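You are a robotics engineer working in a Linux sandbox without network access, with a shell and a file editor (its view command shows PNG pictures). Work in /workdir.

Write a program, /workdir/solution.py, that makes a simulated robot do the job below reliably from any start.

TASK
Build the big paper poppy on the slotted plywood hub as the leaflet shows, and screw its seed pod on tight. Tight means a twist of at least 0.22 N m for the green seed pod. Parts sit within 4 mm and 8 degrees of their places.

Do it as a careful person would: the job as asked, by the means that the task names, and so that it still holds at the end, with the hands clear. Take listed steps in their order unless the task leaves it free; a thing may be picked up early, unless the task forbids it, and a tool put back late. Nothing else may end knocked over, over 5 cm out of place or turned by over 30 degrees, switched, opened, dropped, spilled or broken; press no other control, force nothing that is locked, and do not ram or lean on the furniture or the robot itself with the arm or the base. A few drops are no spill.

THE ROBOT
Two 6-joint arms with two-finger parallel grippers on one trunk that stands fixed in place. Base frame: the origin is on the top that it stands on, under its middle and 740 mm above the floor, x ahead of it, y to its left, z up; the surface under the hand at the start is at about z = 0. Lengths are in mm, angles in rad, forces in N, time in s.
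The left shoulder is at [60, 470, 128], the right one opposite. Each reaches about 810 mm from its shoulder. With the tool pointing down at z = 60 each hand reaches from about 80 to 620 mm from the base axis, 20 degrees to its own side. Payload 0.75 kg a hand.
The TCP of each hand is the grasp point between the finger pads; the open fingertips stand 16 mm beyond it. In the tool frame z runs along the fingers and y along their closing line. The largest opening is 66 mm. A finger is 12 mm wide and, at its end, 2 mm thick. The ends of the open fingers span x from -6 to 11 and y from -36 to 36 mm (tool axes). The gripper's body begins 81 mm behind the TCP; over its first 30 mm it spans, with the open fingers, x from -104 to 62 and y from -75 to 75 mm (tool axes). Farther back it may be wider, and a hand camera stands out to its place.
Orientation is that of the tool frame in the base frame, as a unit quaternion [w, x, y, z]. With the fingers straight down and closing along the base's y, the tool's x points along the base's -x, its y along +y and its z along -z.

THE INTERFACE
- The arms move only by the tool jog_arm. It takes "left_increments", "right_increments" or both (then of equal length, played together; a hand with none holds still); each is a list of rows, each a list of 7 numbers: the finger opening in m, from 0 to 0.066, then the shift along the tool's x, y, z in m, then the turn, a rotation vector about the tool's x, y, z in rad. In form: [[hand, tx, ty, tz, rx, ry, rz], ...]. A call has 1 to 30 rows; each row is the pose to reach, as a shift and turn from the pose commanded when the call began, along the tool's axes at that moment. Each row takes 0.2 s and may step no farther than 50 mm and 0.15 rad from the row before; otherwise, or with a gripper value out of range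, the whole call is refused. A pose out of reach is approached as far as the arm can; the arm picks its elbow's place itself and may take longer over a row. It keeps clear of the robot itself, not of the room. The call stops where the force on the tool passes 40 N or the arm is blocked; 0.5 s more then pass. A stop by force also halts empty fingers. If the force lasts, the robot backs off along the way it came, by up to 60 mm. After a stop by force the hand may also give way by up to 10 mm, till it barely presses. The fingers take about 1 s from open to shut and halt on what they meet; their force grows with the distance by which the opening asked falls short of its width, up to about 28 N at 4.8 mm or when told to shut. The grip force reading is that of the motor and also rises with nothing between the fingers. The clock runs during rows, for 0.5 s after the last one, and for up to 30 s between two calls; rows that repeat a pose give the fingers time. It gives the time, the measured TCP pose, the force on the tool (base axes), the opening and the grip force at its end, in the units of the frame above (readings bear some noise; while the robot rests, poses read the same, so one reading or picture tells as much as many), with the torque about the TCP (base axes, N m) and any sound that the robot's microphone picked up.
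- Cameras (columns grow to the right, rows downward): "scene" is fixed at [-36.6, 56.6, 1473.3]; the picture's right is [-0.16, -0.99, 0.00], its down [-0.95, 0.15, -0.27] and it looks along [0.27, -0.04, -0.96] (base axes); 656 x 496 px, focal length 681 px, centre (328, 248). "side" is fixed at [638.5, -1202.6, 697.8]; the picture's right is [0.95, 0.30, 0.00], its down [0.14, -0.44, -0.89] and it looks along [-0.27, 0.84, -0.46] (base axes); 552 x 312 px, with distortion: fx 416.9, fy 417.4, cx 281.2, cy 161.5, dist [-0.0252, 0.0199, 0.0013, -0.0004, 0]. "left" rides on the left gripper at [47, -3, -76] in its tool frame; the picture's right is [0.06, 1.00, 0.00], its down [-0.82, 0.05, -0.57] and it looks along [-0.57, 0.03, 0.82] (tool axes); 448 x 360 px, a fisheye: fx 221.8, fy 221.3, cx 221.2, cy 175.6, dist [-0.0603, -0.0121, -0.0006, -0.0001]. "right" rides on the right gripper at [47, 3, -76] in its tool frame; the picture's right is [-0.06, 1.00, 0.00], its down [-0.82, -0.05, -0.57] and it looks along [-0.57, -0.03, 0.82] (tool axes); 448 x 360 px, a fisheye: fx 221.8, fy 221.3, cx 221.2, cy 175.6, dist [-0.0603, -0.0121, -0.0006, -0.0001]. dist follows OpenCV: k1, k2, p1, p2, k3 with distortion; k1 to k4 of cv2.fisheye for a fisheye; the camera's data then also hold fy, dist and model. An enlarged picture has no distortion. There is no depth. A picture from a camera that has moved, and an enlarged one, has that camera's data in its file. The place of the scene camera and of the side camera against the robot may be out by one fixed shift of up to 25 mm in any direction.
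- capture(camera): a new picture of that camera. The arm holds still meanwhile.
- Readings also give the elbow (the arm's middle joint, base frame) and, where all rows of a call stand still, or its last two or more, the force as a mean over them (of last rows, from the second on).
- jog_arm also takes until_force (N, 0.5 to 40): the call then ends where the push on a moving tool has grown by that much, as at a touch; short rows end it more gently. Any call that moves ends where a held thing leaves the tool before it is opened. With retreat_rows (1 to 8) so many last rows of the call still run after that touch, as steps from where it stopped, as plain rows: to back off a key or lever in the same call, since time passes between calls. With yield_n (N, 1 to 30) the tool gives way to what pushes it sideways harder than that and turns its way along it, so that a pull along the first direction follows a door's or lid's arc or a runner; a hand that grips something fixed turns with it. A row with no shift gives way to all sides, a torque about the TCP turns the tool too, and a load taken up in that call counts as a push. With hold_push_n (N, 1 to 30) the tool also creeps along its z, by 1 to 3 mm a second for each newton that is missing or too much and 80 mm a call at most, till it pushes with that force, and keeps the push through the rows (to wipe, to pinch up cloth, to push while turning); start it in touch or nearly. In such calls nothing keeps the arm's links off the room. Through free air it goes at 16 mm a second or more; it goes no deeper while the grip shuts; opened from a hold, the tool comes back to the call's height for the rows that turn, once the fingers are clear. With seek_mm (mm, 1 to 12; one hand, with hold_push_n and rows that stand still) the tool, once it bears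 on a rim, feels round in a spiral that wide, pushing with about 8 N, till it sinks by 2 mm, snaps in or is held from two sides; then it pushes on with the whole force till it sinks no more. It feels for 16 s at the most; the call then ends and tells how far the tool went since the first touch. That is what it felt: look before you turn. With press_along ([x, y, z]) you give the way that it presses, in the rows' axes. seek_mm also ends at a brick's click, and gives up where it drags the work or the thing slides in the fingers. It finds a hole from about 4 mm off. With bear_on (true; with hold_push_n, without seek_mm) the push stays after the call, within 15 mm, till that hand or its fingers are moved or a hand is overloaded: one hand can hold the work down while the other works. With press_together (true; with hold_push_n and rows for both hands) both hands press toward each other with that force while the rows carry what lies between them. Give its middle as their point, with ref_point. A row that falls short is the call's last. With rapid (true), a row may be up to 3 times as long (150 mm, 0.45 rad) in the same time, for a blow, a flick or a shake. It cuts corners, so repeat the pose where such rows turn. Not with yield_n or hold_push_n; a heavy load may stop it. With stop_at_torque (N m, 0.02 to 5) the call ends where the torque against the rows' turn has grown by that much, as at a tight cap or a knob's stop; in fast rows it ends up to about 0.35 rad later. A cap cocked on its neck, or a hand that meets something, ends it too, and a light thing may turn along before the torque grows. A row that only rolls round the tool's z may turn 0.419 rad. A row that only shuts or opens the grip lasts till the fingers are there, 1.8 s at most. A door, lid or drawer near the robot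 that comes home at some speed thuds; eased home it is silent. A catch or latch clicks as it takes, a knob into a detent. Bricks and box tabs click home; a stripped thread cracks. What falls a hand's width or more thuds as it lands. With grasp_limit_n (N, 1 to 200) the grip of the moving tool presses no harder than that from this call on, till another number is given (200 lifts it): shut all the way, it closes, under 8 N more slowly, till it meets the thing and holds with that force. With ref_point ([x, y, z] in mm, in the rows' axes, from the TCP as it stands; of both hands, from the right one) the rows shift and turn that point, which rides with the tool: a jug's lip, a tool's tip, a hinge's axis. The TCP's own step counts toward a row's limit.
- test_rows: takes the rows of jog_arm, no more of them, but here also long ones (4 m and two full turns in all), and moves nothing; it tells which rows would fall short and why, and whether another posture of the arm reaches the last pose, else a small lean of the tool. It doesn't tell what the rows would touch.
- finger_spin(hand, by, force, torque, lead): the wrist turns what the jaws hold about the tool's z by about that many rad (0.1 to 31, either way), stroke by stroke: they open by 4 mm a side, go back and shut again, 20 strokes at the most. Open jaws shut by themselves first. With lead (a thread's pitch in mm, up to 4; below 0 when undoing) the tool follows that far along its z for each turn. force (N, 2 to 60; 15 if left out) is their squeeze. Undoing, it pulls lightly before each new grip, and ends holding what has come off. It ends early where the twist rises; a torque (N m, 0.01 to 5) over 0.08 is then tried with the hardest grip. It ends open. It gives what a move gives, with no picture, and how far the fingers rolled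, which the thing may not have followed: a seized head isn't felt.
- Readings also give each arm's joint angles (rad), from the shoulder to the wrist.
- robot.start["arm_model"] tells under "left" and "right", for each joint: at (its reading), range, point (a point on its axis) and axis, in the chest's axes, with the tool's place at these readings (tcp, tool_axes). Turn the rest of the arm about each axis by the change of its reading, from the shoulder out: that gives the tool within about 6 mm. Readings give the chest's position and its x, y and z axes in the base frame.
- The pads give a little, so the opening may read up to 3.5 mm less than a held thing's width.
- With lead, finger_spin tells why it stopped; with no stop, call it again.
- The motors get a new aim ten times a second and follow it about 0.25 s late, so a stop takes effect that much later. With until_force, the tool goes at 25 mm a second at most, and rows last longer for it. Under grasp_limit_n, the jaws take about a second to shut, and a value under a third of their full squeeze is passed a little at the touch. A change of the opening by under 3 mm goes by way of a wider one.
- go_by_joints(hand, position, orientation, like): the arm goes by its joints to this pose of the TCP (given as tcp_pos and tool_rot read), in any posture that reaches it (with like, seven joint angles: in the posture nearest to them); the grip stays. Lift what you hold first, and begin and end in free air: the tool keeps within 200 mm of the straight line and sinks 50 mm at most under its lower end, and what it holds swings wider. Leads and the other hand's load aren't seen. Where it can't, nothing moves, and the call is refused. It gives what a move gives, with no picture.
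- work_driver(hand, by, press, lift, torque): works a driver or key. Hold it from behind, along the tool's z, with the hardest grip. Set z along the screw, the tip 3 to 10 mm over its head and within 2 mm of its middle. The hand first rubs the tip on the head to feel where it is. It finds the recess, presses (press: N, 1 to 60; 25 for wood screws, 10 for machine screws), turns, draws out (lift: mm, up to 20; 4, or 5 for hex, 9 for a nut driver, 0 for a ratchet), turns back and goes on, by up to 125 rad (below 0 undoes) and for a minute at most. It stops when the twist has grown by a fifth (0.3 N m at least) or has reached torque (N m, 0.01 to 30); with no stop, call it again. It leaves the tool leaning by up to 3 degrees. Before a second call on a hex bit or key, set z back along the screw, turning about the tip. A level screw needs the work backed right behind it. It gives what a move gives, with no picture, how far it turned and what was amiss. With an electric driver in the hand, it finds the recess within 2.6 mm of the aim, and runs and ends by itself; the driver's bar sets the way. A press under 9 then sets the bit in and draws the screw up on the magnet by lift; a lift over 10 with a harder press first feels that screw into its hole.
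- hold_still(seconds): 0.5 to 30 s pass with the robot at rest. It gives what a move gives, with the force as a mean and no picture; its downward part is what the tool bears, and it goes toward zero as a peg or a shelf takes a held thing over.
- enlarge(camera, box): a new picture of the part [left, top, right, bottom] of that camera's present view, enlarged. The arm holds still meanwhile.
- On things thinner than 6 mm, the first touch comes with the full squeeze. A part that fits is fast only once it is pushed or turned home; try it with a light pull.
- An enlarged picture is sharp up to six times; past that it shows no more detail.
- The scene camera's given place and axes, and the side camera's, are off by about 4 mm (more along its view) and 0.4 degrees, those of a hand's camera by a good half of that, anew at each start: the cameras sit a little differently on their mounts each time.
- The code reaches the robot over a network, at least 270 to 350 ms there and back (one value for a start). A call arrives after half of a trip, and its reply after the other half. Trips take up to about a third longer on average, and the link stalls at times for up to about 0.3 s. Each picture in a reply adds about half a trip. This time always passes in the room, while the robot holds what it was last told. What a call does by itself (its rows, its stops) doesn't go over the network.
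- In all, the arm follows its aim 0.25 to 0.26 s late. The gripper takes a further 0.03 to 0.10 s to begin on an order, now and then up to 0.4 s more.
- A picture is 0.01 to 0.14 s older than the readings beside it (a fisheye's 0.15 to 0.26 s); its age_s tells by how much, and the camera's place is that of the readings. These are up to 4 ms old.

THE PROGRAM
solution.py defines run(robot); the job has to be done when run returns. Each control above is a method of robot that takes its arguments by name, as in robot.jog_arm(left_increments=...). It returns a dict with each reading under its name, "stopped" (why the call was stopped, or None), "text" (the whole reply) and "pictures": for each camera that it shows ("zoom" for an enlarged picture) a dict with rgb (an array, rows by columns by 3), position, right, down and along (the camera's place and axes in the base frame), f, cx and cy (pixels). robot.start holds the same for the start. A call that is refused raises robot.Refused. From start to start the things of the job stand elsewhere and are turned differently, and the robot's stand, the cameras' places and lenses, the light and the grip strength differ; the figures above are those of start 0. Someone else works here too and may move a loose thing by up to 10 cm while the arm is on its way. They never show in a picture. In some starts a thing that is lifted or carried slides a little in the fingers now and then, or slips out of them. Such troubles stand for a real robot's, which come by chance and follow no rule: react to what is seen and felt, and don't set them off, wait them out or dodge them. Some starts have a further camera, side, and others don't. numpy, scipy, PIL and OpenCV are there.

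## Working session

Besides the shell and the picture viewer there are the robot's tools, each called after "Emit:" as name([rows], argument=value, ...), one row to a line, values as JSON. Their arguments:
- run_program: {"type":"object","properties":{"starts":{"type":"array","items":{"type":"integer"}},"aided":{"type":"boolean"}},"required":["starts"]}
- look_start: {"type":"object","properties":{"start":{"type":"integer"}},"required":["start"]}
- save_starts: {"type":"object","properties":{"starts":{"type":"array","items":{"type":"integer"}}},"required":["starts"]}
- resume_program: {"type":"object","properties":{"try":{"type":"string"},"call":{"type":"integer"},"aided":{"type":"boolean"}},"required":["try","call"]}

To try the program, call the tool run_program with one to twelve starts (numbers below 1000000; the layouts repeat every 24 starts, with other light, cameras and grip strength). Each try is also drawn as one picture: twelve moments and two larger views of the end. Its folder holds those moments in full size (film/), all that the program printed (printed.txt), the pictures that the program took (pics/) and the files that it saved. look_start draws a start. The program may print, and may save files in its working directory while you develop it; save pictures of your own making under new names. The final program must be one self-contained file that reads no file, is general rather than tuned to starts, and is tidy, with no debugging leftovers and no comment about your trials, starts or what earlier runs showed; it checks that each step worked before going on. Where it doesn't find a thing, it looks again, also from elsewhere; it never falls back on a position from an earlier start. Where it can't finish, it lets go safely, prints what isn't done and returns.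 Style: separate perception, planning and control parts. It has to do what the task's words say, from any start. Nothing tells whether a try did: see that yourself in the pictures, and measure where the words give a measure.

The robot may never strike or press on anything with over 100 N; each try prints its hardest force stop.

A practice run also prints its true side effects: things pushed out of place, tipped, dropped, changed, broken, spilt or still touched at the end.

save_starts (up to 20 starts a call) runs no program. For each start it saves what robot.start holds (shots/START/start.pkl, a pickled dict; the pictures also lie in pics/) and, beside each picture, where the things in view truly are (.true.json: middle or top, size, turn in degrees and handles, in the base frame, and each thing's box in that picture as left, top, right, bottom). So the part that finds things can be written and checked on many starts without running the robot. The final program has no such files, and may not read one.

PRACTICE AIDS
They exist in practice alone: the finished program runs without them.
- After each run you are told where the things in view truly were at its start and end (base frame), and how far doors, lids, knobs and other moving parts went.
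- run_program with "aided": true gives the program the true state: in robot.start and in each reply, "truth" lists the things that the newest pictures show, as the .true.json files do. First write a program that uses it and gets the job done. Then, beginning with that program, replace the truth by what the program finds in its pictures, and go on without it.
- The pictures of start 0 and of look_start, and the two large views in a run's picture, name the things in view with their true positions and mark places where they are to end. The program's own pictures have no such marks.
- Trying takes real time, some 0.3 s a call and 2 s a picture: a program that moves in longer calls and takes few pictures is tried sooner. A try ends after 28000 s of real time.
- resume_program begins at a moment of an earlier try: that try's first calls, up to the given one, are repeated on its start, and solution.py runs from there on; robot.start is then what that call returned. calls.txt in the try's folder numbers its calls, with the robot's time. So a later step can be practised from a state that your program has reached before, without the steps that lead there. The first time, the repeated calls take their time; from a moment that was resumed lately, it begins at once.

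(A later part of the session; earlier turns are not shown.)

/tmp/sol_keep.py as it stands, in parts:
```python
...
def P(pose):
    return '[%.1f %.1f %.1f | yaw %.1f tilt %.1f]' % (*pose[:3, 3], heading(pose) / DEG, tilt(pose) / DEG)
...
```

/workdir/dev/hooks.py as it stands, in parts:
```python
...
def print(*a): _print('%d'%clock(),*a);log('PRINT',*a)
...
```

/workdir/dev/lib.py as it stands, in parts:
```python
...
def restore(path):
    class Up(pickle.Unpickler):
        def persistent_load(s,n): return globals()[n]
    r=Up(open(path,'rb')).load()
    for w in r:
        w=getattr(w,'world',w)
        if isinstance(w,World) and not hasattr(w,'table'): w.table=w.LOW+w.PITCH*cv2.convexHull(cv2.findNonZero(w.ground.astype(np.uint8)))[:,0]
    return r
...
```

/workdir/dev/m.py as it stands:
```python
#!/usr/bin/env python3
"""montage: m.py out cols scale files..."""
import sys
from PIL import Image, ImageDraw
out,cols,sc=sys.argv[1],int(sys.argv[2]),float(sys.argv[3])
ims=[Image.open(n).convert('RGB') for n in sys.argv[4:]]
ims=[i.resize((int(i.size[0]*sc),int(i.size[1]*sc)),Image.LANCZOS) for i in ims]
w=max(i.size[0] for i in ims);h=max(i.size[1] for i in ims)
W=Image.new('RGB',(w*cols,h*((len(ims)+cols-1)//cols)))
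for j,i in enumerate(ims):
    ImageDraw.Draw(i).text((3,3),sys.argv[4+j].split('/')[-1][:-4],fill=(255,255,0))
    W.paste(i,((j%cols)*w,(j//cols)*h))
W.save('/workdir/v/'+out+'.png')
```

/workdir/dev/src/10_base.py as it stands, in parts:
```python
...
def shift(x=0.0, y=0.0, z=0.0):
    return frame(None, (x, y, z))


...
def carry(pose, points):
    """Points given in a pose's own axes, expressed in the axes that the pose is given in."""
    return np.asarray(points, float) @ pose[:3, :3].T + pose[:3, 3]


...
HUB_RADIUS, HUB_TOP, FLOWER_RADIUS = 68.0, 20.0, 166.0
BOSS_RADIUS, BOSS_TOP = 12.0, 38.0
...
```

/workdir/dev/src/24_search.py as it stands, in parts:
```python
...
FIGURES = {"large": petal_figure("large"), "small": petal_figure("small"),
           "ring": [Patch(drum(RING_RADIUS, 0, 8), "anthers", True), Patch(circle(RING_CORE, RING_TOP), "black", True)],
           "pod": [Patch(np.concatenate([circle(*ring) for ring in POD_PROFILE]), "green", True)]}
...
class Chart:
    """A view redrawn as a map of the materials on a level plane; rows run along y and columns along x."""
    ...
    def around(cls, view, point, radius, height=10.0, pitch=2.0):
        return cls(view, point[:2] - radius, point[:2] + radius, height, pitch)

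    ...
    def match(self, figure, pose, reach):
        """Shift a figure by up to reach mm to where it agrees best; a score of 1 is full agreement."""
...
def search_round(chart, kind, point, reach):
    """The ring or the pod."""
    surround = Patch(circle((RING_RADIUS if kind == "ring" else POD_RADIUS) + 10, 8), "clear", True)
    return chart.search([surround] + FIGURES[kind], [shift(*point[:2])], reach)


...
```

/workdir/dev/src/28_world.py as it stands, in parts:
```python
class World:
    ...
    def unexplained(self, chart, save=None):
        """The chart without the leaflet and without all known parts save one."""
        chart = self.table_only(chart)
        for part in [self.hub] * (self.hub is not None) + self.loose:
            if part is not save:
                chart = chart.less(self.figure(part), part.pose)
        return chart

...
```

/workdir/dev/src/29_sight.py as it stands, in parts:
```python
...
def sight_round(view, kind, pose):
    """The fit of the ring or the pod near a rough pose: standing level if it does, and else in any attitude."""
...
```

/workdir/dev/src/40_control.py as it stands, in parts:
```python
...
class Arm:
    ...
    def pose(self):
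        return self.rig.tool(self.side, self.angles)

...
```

```bash
cd /workdir/dev; cat lib.py | head -60; for s in 144 165 167 157 161; do ls ../runs/047_start$s/loose*.pkl | tail -8 | xargs -n1 basename | tr '\n' ' '; echo; done; sed -n 1,260p src/24_search.py
```

```text
import glob
for _f in sorted(glob.glob('/workdir/dev/src/*.py'))+['/workdir/dev/dbg.py']:
    exec(compile(open(_f).read(),_f,'exec'))
import json
def restore(path):
    class Up(pickle.Unpickler):
        def persistent_load(s,n): return globals()[n]
    r=Up(open(path,'rb')).load()
    for w in r:
        w=getattr(w,'world',w)
        if isinstance(w,World) and not hasattr(w,'table'): w.table=w.LOW+w.PITCH*cv2.convexHull(cv2.findNonZero(w.ground.astype(np.uint8)))[:,0]
    return r
def load_pic(path):
    p=json.load(open(path[:-4]+'.json'));p['rgb']=np.array(Image.open(path).convert('RGB'));return p
loose192.pkl loose195.pkl loose197.pkl loose199.pkl loose208.pkl loose211.pkl loose212.pkl loose213.pkl 
loose189.pkl loose192.pkl loose193.pkl loose196.pkl loose199.pkl loose202.pkl loose203.pkl loose204.pkl 
loose180.pkl loose181.pkl loose182.pkl loose184.pkl loose186.pkl loose187.pkl loose188.pkl loose189.pkl 
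loose179.pkl loose182.pkl loose185.pkl loose186.pkl loose187.pkl loose190.pkl loose193.pkl loose194.pkl 
loose174.pkl loose177.pkl loose178.pkl loose179.pkl loose182.pkl loose185.pkl loose191.pkl loose194.pkl 


# What a pixel shows ...
UNKNOWN, TABLE, PALE, CRIMSON, SCARLET, ORANGE, BLACK, LIME, BROWN = range(9)
# ... and how well that agrees with each shade that a part's figure is drawn in.
AGREEMENT = {name: np.array(row, np.float32) for name, row in {
    "large": (0, -1.5, -1.5, 1.0, 1.0, -0.3, 0, 0, 0),
    "small": (0, -1.5, -1.0, -0.3, 1.0, 1.0, 0, 0, 0),
    "black": (0, -1.5, -1.5, -0.2, -0.2, -0.5, 1.0, -1.0, 0),
    "wood": (0, -1.5, 1.0, 0, 0, 0, 0, 0, 0),
    "slot": (0, -3.0, -4.0, 0, 0, 0, 4.0, 0, 4.0),
    "anthers": (0, -1.0, 0, -1.0, -1.0, -0.5, 0.2, 0.5, 1.0),
    "green": (0, -0.7, -0.3, -1.0, -1.0, -1.0, -0.3, 1.0, 0),
    "card": (0, -1.5, 0, 0, 0, 0, 0, 0, 0),
    "table": (0, 1.0, -0.5, 0, 0, 0, 0, 0, 0),
    "clear": (0, 1.0, 0.6, 0, 0, 0, -0.7, 0, 0),
    "halo": (0, 0.3, 0, -0.2, -0.2, -0.2, -0.2, -0.2, 0)}.items()}
SHADES = list(AGREEMENT)
TABLE_COLOUR = np.array([130.0, 168.0, 160.0])
PLAIN_COLOURS = np.float32([TABLE_COLOUR] * 3 + [(200, 40, 30)] * 3 + [(40, 40, 40), (150, 200, 90), TABLE_COLOUR])

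Patch = namedtuple("Patch", "points shade convex")
Match = namedtuple("Match", "score pose clash")


def hue_saturation_value(rgb):
    hue, saturation, value = cv2.split(cv2.cvtColor(np.ascontiguousarray(rgb, np.float32) / 255, cv2.COLOR_RGB2HSV))
    return (hue + 60) % 360 - 60, saturation, value


def white_balance(picture):
    """The gains that give the table top its usual colour in a camera's pictures."""
    hue, saturation, value = hue_saturation_value(picture["rgb"])
    table = (hue > 125) & (hue < 215) & (saturation > 0.12) & (value > 0.2)
    return (TABLE_COLOUR / np.median(picture["rgb"][table], 0) if table.sum() > 200 else np.ones(3)).astype(np.float32)


def classify(rgb, glare, spot=0):
    """The material at each pixel; warm patches up to spot pixels wide that are darker than all round are brown."""
    hue, saturation, value = hue_saturation_value(rgb)
    vivid = (hue < 24) & (saturation > 0.45)
    faded = (hue < 18) & (saturation > np.interp(hue, (8, 18), (0.22, 0.38))) & (value > 0.6)
    glaring = (hue < 45) & (saturation > 0.5) & (rgb[..., 0] > glare)
    paper = (hue > -25) & (value > 0.3) & (vivid | faded | glaring)
    green = (hue > np.where(rgb[..., 0] < 0.7 * glare, 55, 66)) & (hue <= 125)
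    warm = (hue > 20) & (hue < 66) & ~green & (saturation > 0.27)
    sunken = value < 0.8 * cv2.morphologyEx(value, cv2.MORPH_CLOSE, np.ones((spot, spot), np.uint8)) if spot else False
    rules = ((TABLE, (hue > 125) & (hue < 215) & (saturation > 0.11) & (value > 0.23)),
             (BROWN, warm & sunken & (value > 0.2)),
             (CRIMSON, paper & (hue < 5.5)), (SCARLET, paper & (hue < 9)), (ORANGE, paper),
             (LIME, green & (saturation > 0.15) & (value > 0.3)),
             (BROWN, warm & (value > 0.26) & (value < 0.5)),
             (BLACK, value < np.where(saturation < 0.2, 0.5, 0.41)))
    return np.select([mask for _, mask in rules], [material for material, _ in rules], PALE).astype(np.uint8)


def plain(view):
    """The view in flat colours, without shadows or grain for an outline to catch on."""
    flat = copy.copy(view)
    flat.rgb = cv2.GaussianBlur(PLAIN_COLOURS[classify(view.rgb, view.glare)], (0, 0), 1.0)
    return flat


def petal_figure(kind):
    blade = BLADES[kind]
    return [Patch(blade.border, "black", False), Patch(blade.coloured, kind, False), Patch(PEG_CORNERS, "black", True)]


FIGURES = {"large": petal_figure("large"), "small": petal_figure("small"),
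           "ring": [Patch(drum(RING_RADIUS, 0, 8), "anthers", True), Patch(circle(RING_CORE, RING_TOP), "black", True)],
           "pod": [Patch(np.concatenate([circle(*ring) for ring in POD_PROFILE]), "green", True)]}


def flower_figure(fitted):
    """The hub with what has been fitted to it."""
    figure = [Patch(drum(HUB_RADIUS, 0, HUB_TOP, 36), "wood", True)]
    figure += [Patch(carry(slot, rectangle(*SLOT_HALF, HUB_TOP - SLOT_FLOOR)), "slot", True) for slot in SLOTS]
    figure += [Patch(drum(BOSS_RADIUS, HUB_TOP, BOSS_TOP), "wood", True)]
    return figure + [patch._replace(points=carry(pose, patch.points))
                     for place, (kind, pose) in RESTING.items() if place in fitted for patch in FIGURES[kind]]


def leaflet_face(top=LEAFLET_HEIGHT, half=LEAFLET_HALF):
    return np.array([(z * np.tan(LEAFLET_LEAN), y, z) for y, z in ((half, 0), (half, top), (-half, top), (-half, 0))])


class Chart:
    """A view redrawn as a map of the materials on a level plane; rows run along y and columns along x."""

    def __init__(self, view, low, high, height=10.0, pitch=2.0):
        self.eye, self.low, self.height, self.pitch = view.pose[:3, 3], np.array(low, float), height, pitch
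        x, y = np.meshgrid(np.arange(low[0], high[0], pitch), np.arange(low[1], high[1], pitch))
        pixels = view.project(np.dstack([x, y, np.full_like(x, height, dtype=float)]))
        steep = np.hypot(x - self.eye[0], y - self.eye[1]) < 2 * (self.eye[2] - height)
        self.rgb = view.colours(pixels)
        self.material = classify(self.rgb, view.glare, int(28 / pitch)) * (view.shows(pixels) & steep)

    @classmethod
    def around(cls, view, point, radius, height=10.0, pitch=2.0):
        return cls(view, point[:2] - radius, point[:2] + radius, height, pitch)

    def cells(self, points):
        """Where points in space appear on the chart."""
        rays = points - self.eye
        reach = (self.height - self.eye[2]) / np.minimum(rays[:, 2:], -20.0)
        return (self.eye[:2] + reach * rays[:, :2] - self.low) / self.pitch

    def point(self, cell, height):
        """The point at some height that appears in a cell."""
        ray = np.r_[self.low + np.multiply(cell, self.pitch), self.height] - self.eye
        return self.eye + ray * (height - self.eye[2]) / ray[2]

    def polygons(self, figure, pose):
        for patch in figure:
            corners = np.rint(self.cells(carry(pose, patch.points)) * 8).astype(np.int32)
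            yield cv2.convexHull(corners)[:, 0] if patch.convex else corners

    def region(self, figure, pose, margin):
        mask = np.zeros_like(self.material)
        for polygon in self.polygons(figure, pose):
            cv2.fillPoly(mask, [polygon], 1, shift=3)
            cv2.polylines(mask, [polygon], True, 1, int(2 * margin / self.pitch), shift=3)
        return mask > 0

    def without(self, mask):
        """The chart with a region that is accounted for taken off."""
        rest = copy.copy(self)
        rest.material = self.material * ~mask
        return rest

    def less(self, figure, pose, margin=5.0):
        return self.without(self.region(figure, pose, margin))

    def match(self, figure, pose, reach):
        """Shift a figure by up to reach mm to where it agrees best; a score of 1 is full agreement."""
        polygons = list(self.polygons(figure, pose))
        halo, play = int(8 / self.pitch), int(reach / self.pitch)
        corner = np.concatenate(polygons).min(0) // 8 - halo
        size = np.concatenate(polygons).max(0) // 8 + halo + 2 - corner
        drawing = np.full(size[::-1], 255, np.uint8)
        for polygon, patch in zip(polygons, figure):
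            cv2.fillPoly(drawing, [(polygon - 8 * corner).astype(np.int32)], SHADES.index(patch.shade), shift=3)
        near = cv2.erode(drawing, cv2.getStructuringElement(cv2.MORPH_ELLIPSE, (2 * halo + 1,) * 2)) < 255
        drawing[near & (drawing == 255)] = SHADES.index("halo")
        window = cv2.warpAffine(self.material, np.c_[np.eye(2), play - corner], tuple(map(int, size + 2 * play)),
                                flags=cv2.INTER_NEAREST, borderValue=UNKNOWN)
        layers = [(AGREEMENT[SHADES[k]], (drawing == k).astype(np.float32)) for k in np.unique(drawing)[:-1]]
        full = sum(weights.max() * mask.sum() for weights, mask in layers)
        scores = sum(cv2.matchTemplate(weights[window], mask, cv2.TM_CCORR) for weights, mask in layers)
        ramp = np.abs(np.arange(-play, play + 1)) * 1e-6 * full
        _, top, _, (column, row) = cv2.minMaxLoc(scores - ramp - ramp[:, None])
        under = window[row:row + size[1], column:column + size[0]]
        clash = -sum((np.minimum(weights, 0)[under] * mask).sum() for weights, mask in layers)
        nearness = (self.eye[2] - carry(pose, figure[0].points)[:, 2].mean()) / (self.eye[2] - self.height)
        return Match(top / full, shift(*(np.array([column, row]) - play) * self.pitch * nearness) @ pose, clash / full)

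    def search(self, figure, poses, reach, turns=(0,)):
        """The best match among some poses, refined by small turns about the figure's middle."""
        best = max((self.match(figure, pose, reach) for pose in poses), key=lambda match: match.score)
        middle = shift(*carry(best.pose, figure[0].points.mean(0)))
        turned = [middle @ frame(rot_z(turn * DEG)) @ inverse(middle) @ best.pose for turn in turns]
        return max((self.match(figure, pose, min(reach, 20 + reach / 10)) for pose in turned),
                   key=lambda match: match.score)


def headings(point, span, step):
    return [frame(rot_z(yaw * DEG), point) for yaw in np.arange(-span / 2, span / 2, step)]


def search_leaflet(chart):
    front = rectangle(40, LEAFLET_HALF + 50) + (-40, 0, 0)
    figure = [Patch(np.r_[front, leaflet_face(120, LEAFLET_HALF + 50)], "table", True),
              Patch(leaflet_face(160), "card", True)]
    return chart.search(figure, headings((550, 0, 0), 60, 5), 300, range(-3, 4))


def board_figure(half):
    return [Patch(rectangle(*half, BOARD_TOP), "wood", True)]


def search_boards(chart):
    """Both boards; either size is tried first, since petals may hide which is which."""
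    tries = []
    for halves in (BOARD_HALVES, BOARD_HALVES[::-1]):
        rest, matches = chart, {}
        for half in halves:
            figure = [Patch(rectangle(half[0] + 15, half[1] + 15), "table", True)] + board_figure(half)
            matches[half] = rest.search(figure, headings((300, 0, 0), 180, 10), 600, range(-6, 7, 2))
            rest = rest.less(board_figure(half), matches[half].pose)
        tries.append(matches)
    best = max(tries, key=lambda matches: sum(match.score for match in matches.values()))
    return [Board(match.pose, half) for half, match in best.items() if match.score > 0.25]


def search_round(chart, kind, point, reach):
    """The ring or the pod."""
    surround = Patch(circle((RING_RADIUS if kind == "ring" else POD_RADIUS) + 10, 8), "clear", True)
    return chart.search([surround] + FIGURES[kind], [shift(*point[:2])], reach)


def anther_cells(chart):
    """The cells of the largest cluster of yellow specks on black, or None if that is too small for the ring's."""
    def grown(mask, by):
        return cv2.dilate(mask.astype(np.uint8), np.ones((2 * round(by / chart.pitch) + 1,) * 2))
    hue, saturation, value = hue_saturation_value(chart.rgb)
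    yellow = (hue > 43) & (hue < 63) & (saturation > 0.35) & (value > 0.5) & (chart.material != UNKNOWN)
    yellow &= grown(chart.material == BLACK, 4) > 0
    labels = cv2.connectedComponents(grown(yellow, 7))[1]
    cells = np.argwhere(yellow & (labels == np.bincount(labels[yellow], minlength=1).argmax()))[:, ::-1]
    return cells if len(cells) * chart.pitch ** 2 > 120 else None


def search_anthers(chart):
    """Poses at which the ring's anthers would spread as those on a chart do, the likeliest first."""
    def spread(cells):
        sizes, axes = np.linalg.eigh(np.cov(cells.T))
        return axes * np.sqrt(np.abs(sizes)) @ axes.T

    def misfit(pose):
        return np.linalg.norm(spread(chart.cells(carry(pose, ANTHERS))) - seen)
    cells = anther_cells(chart)
    if cells is None:
        return []
    seen, centred = spread(cells), shift(*-ANTHERS.mean(0))
    choices = [[frame(rot_z(yaw * DEG) @ rot_y(pitch * DEG), chart.point(cells.mean(0), height)) @ centred
                for pitch in range(10, 101, 10) for height in range(15, 90, 10)] for yaw in range(0, 360, 15)]
    return sorted((min(poses, key=misfit) for poses in choices), key=misfit)


def search_flower(chart, fitted, point, reach):
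    alike = all((slot in fitted) == ((slot + 2) % 8 in fitted) for slot in range(8))
    poses = headings((*point[:2], 0), 90 if alike else 360, 7.5)
    return chart.search(flower_figure(fitted), poses, reach, (-4, -2, 0, 2, 4))


def search_petals(chart):
    """The kinds and matches of all petals on a chart, the plainest first."""
    found, tried = [], np.zeros_like(chart.material)
    for _ in range(16):
        paper = np.isin(chart.material, (CRIMSON, SCARLET, ORANGE)) & (tried == 0)
        _, depth, _, cell = cv2.minMaxLoc(cv2.distanceTransform(paper.astype(np.uint8), cv2.DIST_L2, 3))
        if depth * chart.pitch < 10:
            break
        matches = {}
        for kind, blade in BLADES.items():
            poses = [pose for yaw in np.arange(0, 360, 15) * DEG
                     for pose in (blade.lying(yaw), frame(rot_z(yaw) @ rot_y(SOCKET_PITCH), (0, 0, BOARD_TOP)))]
            middles = [carry(pose, blade.middle) for pose in poses]
            poses = [shift(*(chart.point(cell, middle[2]) - middle)) @ pose for pose, middle in zip(poses, middles)]
            matches[kind] = chart.search(FIGURES[kind], poses, 44, (-9, -6, -3, 0, 3, 6, 9))
        kind = max(matches, key=lambda kind: matches[kind].score * np.ptp(BLADES[kind].border[:, 1]))
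        if matches[kind].score > 0.3:
            found.append((kind, matches[kind]))
            chart = chart.less(FIGURES[kind], matches[kind].pose)
        cv2.circle(tried, cell, int(depth), 1, -1)
    return sorted(found, key=lambda item: -item[1].score)
```

```bash
cd /workdir/dev; cat > t_pod.py <<'E'
from lib import *
import sys
ims=[]
for f in sys.argv[1:]:
    v,w,part,truth=restore('../runs/'+f);v.rgb=v.rgb.astype(np.float32)
    t=[x for x in truth if 'pod' in x['name']]
    print(f,part.kind,P(part.pose),[(x['centre'],x.get('tilt')) for x in t])
    im=np.clip(v.rgb,0,255).astype(np.uint8);im=cv2.resize(im,(600,600));ims.append(im)
while len(ims)%3: ims.append(ims[0]*0)
Image.fromarray(np.vstack([np.hstack(ims[i:i+3]) for i in range(0,len(ims),3)])).save('../v/a.png')
E
python3 t_pod.py 047_start144/loose21{1,2,3}.pkl 047_start165/loose20{2,3,4}.pkl; grep -A3 "DROPPED pod" ../runs/047_start1{57,61,63}/log.txt | cut -c1-170 | grep -v "STEP\|on purpose"; grep -h PRINT ../runs/047_start1{57,61,63}/log.txt | grep -v purpose;  tail -5 ../runs/047_start167/printed.txt; ls ../runs/047_start167/film | tail -3
```

```text
047_start144/loose211.pkl pod [293.8 -1.0 37.6 | yaw -12.7 tilt 0.0] [([301.0, -6.0, 50.0], 40)]
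047_start144/loose212.pkl pod [293.8 -1.0 37.6 | yaw -12.7 tilt 0.0] [([301.0, -6.0, 50.0], 40)]
047_start144/loose213.pkl pod [293.8 -1.0 37.6 | yaw -12.7 tilt 0.0] [([301.0, -6.0, 50.0], 40)]
047_start165/loose202.pkl pod [240.4 41.4 38.4 | yaw -24.4 tilt 0.0] [([240.0, 42.0, 55.0], 54)]
047_start165/loose203.pkl pod [240.4 41.4 38.4 | yaw -24.4 tilt 0.0] [([240.0, 42.0, 55.0], 54)]
047_start165/loose204.pkl pod [240.4 41.4 38.4 | yaw -24.4 tilt 0.0] [([240.0, 42.0, 55.0], 54)]
../runs/047_start157/log.txt:1151 DROPPED pod at [306.5 8.3 95.7 | yaw 140.0 tilt 0.1] rel [-16.  -17.4  95.5]
../runs/047_start157/log.txt-1167 SURVEY 24 missing [] hub [329.9 11.2 0.1 | yaw -40.2 tilt 0.0] p[309  11  38]
--
../runs/047_start157/log.txt:1287 DROPPED pod at [281.9 -31.9 112.5 | yaw 169.8 tilt 0.9] rel [ -8.9 -63.9 112.4]
../runs/047_start157/log.txt-1301 SURVEY 27 missing ['pod'] hub [329.9 11.2 0.1 | yaw -40.2 tilt 0.0]
--
../runs/047_start161/log.txt:2072 DROPPED pod at [266.3 -7.7 123.7 | yaw 172.7 tilt 0.9] rel [-50.4 -28.8 122.2]
../runs/047_start161/log.txt-2084 SURVEY 99 missing [] hub [319.8 14.6 1.5 | yaw -7.0 tilt 0.0] p[277   1  39]
--
../runs/047_start161/log.txt:2403 DROPPED pod at [343.9 8.1 98.6 | yaw 172.8 tilt 0.2] rel [25.7 -3.7 97.7]
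../runs/047_start161/log.txt-2417 SURVEY 116 missing ['pod'] hub [318.9 14.9 0.9 | yaw -7.0 tilt 0.0]
--
../runs/047_start163/log.txt:1748 DROPPED pod at [262.9 59.5 102.9 | yaw -147.1 tilt 0.3] rel [ 11.5   3.4 102.6]
../runs/047_start163/log.txt-1760 SURVEY 55 missing [] hub [255.1 50.4 0.3 | yaw 32.8 tilt 0.0] p[311  87  38]
--
../runs/047_start163/log.txt:2301 DROPPED pod at [469.2 -333.0 87.3 | yaw -161.6 tilt 0.2] rel [ 7.4 -5.2 87.8]
../runs/047_start163/log.txt-2312 SURVEY 75 missing ['pod'] hub [460.6 -330.3 -0.5 | yaw 17.6 tilt 0.0]
 108 PRINT Setback: the stamen ring has moved.
1366 PRINT Setback: a seed pod isn't where it was.
1681 PRINT dev limit
2102 PRINT Setback: a seed pod isn't where it was.
2727 PRINT dev limit
  43 PRINT Setback: the views of the hub disagree.
 446 PRINT Setback: a small petal isn't where it was.
1627 PRINT Setback: the hub isn't where it was.
2425 PRINT Setback: the fingers have landed on something.
2593 PRINT dev limit
1332 Setback: the seed pod has moved.
1357 Setback: a seed pod isn't where it was.
1447 Setback: the seed pod has moved.
1479 Setback: a seed pod isn't where it was.
1479 dev limit
09_1321s.png
10_1365s.png
11_1480s.png
```

View /workdir/v/a.png

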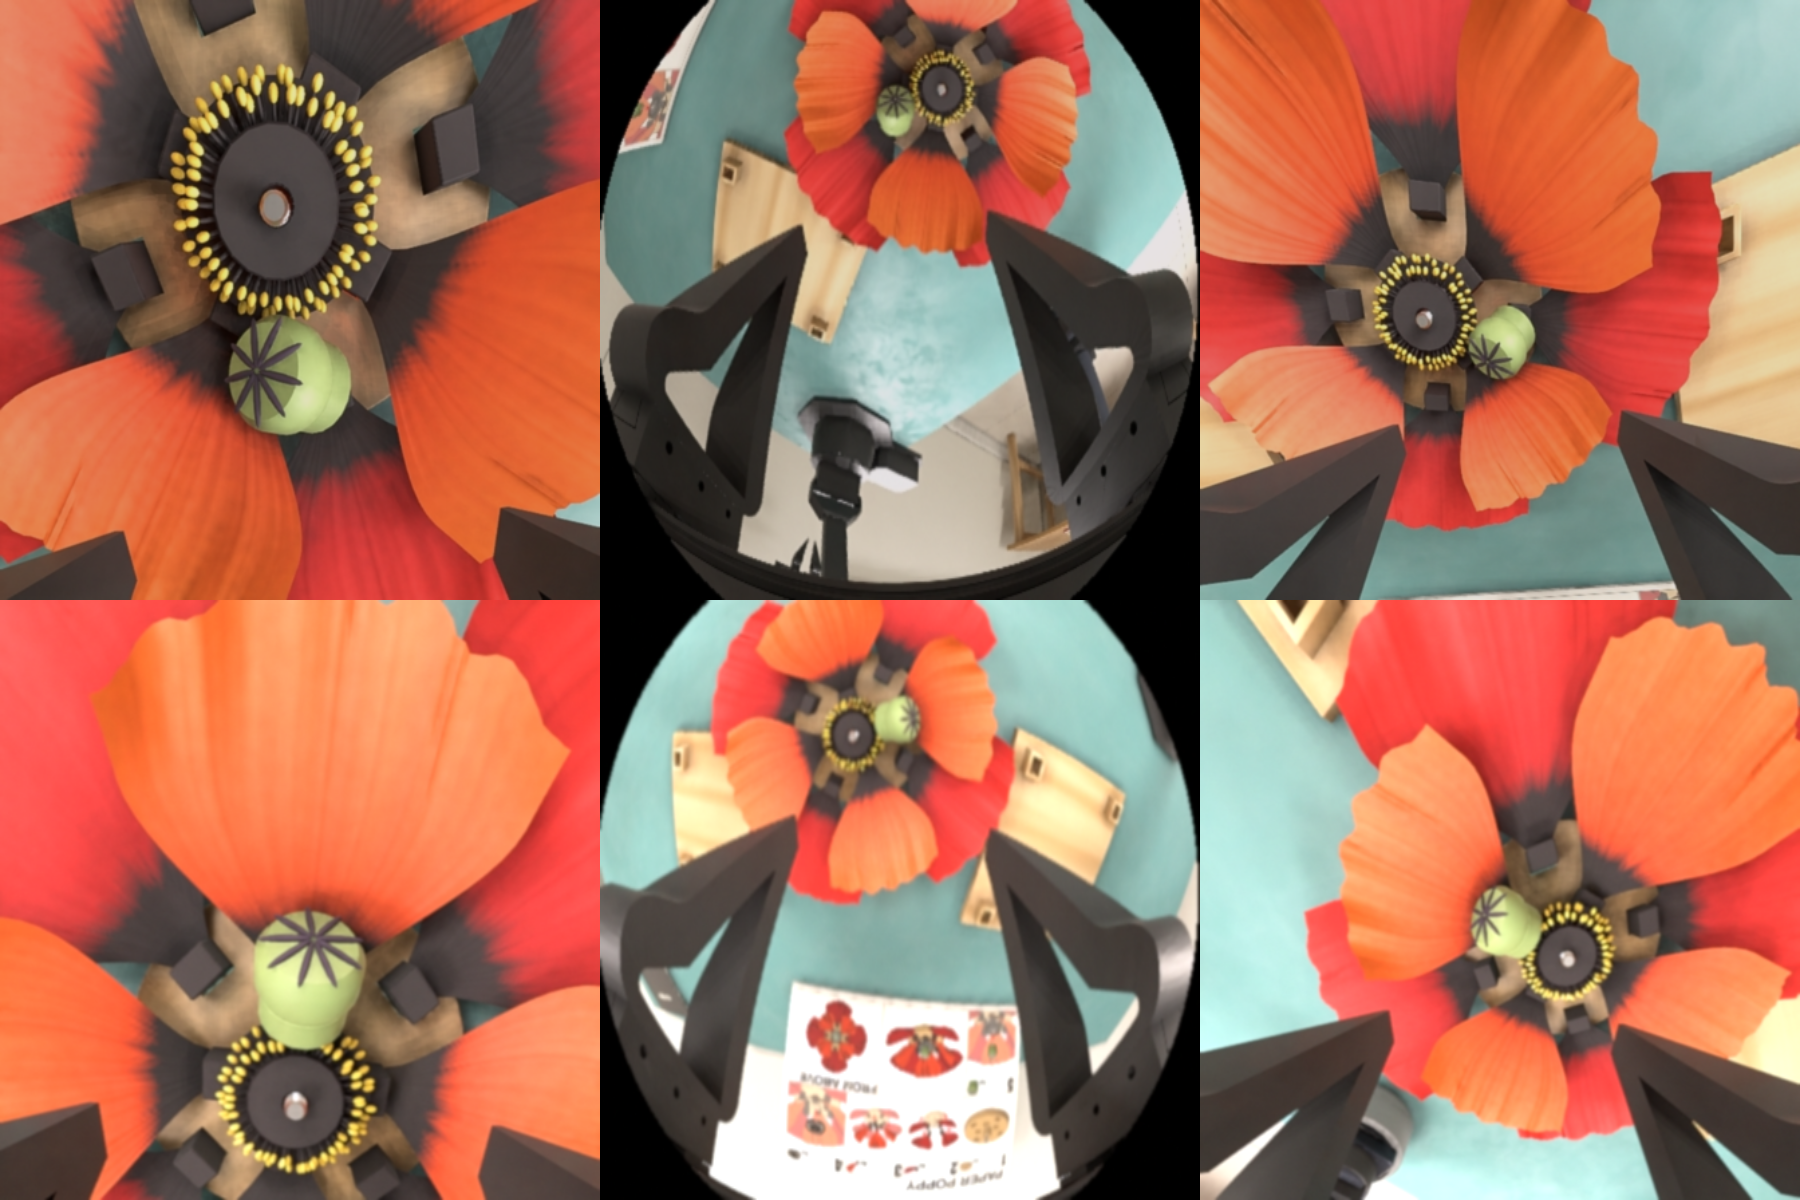

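```bash
cd /workdir/dev; cat dbg.py | grep -n "^def " ; cat > t_pod2.py <<'E'
from lib import *
import sys
ims=[]
for f in sys.argv[1:]:
    v,w,part,truth=restore('../runs/'+f);v.rgb=v.rgb.astype(np.float32)
    t=[x for x in truth if 'pod' in x['name']]
    c=Chart.around(v,part.pose[:3,3],230)
    m=c.match(FIGURES['pod'], shift(z=BOSS_TOP) @ w.hub.pose, FLOWER_RADIUS - 30)
    m2=search_round(w.unexplained(c,part),'pod',part.pose[:3,3],130)
    fit=sight_round(v,'pod',m.pose)
    print(f,[(x['centre'],x.get('tilt')) for x in t],'in flower %.2f'%m.score,P(m.pose),'table %.2f'%m2.score,'fit %.2f'%fit.share,P(fit.pose),carry(fit.pose,(0,0,15)).round())
    c=Chart.around(v,part.pose[:3,3],100,pitch=0.5)
    ims.append(np.vstack([np.clip(c.rgb,0,255).astype(np.uint8),np.uint8([(0,0,90),(0,160,160),(230,230,200),(200,0,0),(255,60,0),(255,150,0),(0,0,0),(0,255,0),(120,80,0)])[c.material]]))
Image.fromarray(np.hstack(ims)).save('../v/a.png')
E
python3 t_pod2.py 047_start144/loose21{1,2,3}.pkl 047_start165/loose20{2,3,4}.pkl
```

```text
7:def draw(view, name, items=()):
17:def P(pose):
19:def D(d): return '(%.1f %.1f %.1f deg, %.2f %.2f %.2f mm)' % (*(d[:3] / DEG), *d[3:])
20:def truth_things(reply):
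22:def truth_pose(t):
29:def chart_image(material,chart,items):
047_start144/loose211.pkl [([301.0, -6.0, 50.0], 40)] in flower 0.41 [296.5 -2.5 37.6 | yaw -12.7 tilt 0.0] table 0.01 fit 0.82 [293.3 4.2 37.2 | yaw -103.1 tilt 40.6] [298.  -4.  49.]
047_start144/loose212.pkl [([301.0, -6.0, 50.0], 40)] in flower 0.43 [295.6 -4.0 37.6 | yaw -12.7 tilt 0.0] table 0.12 fit 0.87 [292.2 7.3 27.8 | yaw -67.7 tilt 50.0] [298.  -3.  37.]
047_start144/loose213.pkl [([301.0, -6.0, 50.0], 40)] in flower 0.48 [295.0 -2.2 37.6 | yaw -12.7 tilt 0.0] table 0.17 fit 0.88 [294.1 3.8 35.9 | yaw -13.1 tilt 38.7] [299.  -4.  48.]
047_start165/loose202.pkl [([240.0, 42.0, 55.0], 54)] in flower 0.38 [242.8 42.1 38.4 | yaw -24.4 tilt 0.0] table 0.00 fit 0.94 [245.7 31.5 45.1 | yaw 61.2 tilt 52.2] [242.  43.  54.]
047_start165/loose203.pkl [([240.0, 42.0, 55.0], 54)] in flower 0.48 [243.8 40.7 38.4 | yaw -24.4 tilt 0.0] table 0.24 fit 0.98 [246.5 29.2 40.0 | yaw 100.2 tilt 62.3] [243.  42.  47.]
047_start165/loose204.pkl [([240.0, 42.0, 55.0], 54)] in flower 0.41 [242.6 37.6 38.4 | yaw -24.4 tilt 0.0] table 0.19 fit 0.98 [244.5 32.0 42.9 | yaw 94.7 tilt 42.5] [242.  42.  54.]
```

View /workdir/v/a.png

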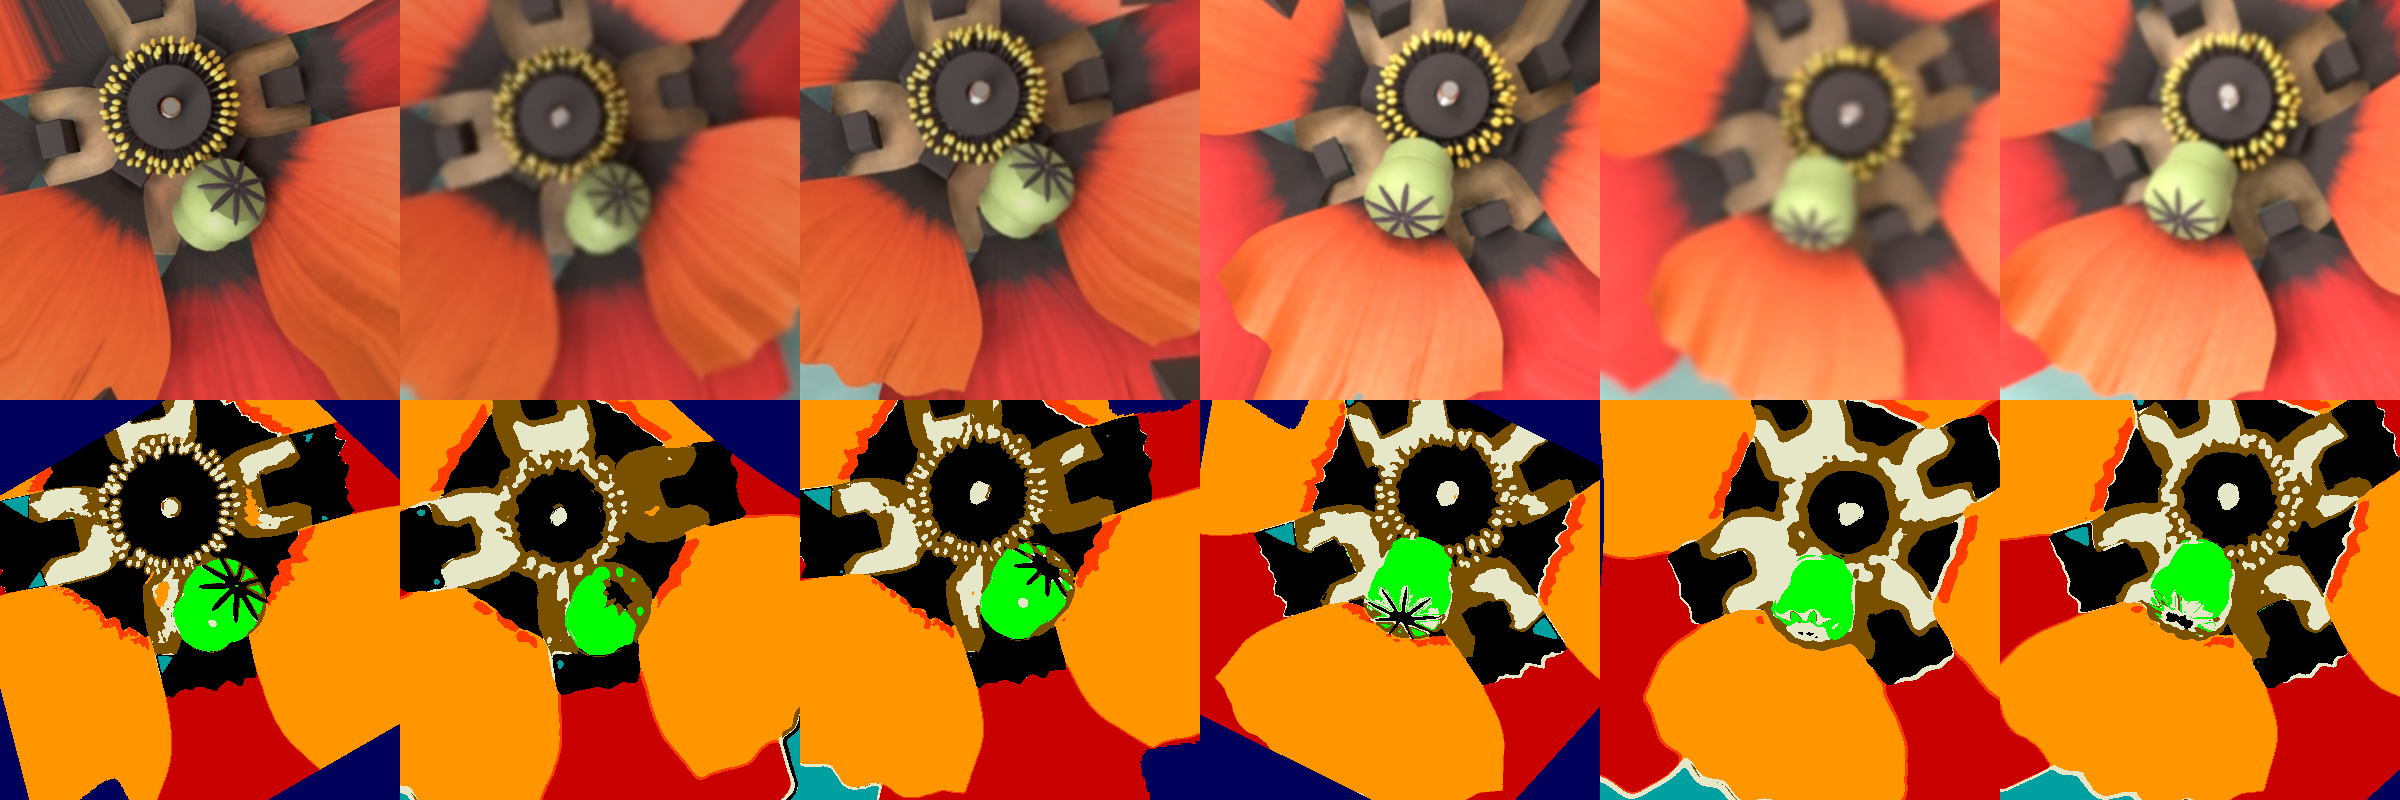

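```bash
cd /workdir/dev; ls ../runs/047_start167/survey*.pkl | xargs -n1 basename | tr '\n' ' '; cat > t_pod3.py <<'E'
from lib import *
import sys
ims=[]
for f in sys.argv[1:]:
    v,w,truth=restore('../runs/'+f);v.rgb=v.rgb.astype(np.float32)
    t=[x for x in truth if 'pod' in x['name']]
    print(f,[(x['centre'],x.get('tilt')) for x in t],P(w.hub.pose))
    im=np.clip(v.rgb,0,255).astype(np.uint8);im=cv2.resize(im,(600,500));ims.append(im)
while len(ims)%3: ims.append(ims[0]*0)
Image.fromarray(np.vstack([np.hstack(ims[i:i+3]) for i in range(0,len(ims),3)])).save('../v/a.png')
E
python3 t_pod3.py 047_start167/survey02{1,2,3,4,5,6}.pkl; python3 m.py b 3 0.6 ../runs/047_start167/f16{3,5,8}_* 
```

```text
survey015.pkl survey017.pkl survey021.pkl survey022.pkl survey023.pkl survey024.pkl survey025.pkl survey026.pkl survey028.pkl survey029.pkl survey030.pkl survey031.pkl survey032.pkl survey033.pkl survey035.pkl survey036.pkl survey037.pkl survey038.pkl survey039.pkl survey040.pkl survey043.pkl survey044.pkl survey045.pkl survey046.pkl survey047.pkl survey048.pkl survey050.pkl survey051.pkl 047_start167/survey021.pkl [([301.0, 47.0, 47.0], 151)] [234.9 63.2 -0.9 | yaw -14.0 tilt 0.0]
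047_start167/survey022.pkl [([301.0, 47.0, 47.0], 151)] [234.9 63.2 -0.9 | yaw -14.0 tilt 0.0]
047_start167/survey023.pkl [([301.0, 47.0, 47.0], 151)] [234.9 63.2 -0.9 | yaw -14.0 tilt 0.0]
047_start167/survey024.pkl [([301.0, 47.0, 47.0], 151)] [234.9 63.2 -0.9 | yaw -14.0 tilt 0.0]
047_start167/survey025.pkl [([301.0, 47.0, 47.0], 151)] [234.9 63.2 -0.9 | yaw -14.0 tilt 0.0]
047_start167/survey026.pkl [([301.0, 47.0, 47.0], 151)] [234.9 63.2 -0.9 | yaw -14.0 tilt 0.0]
```

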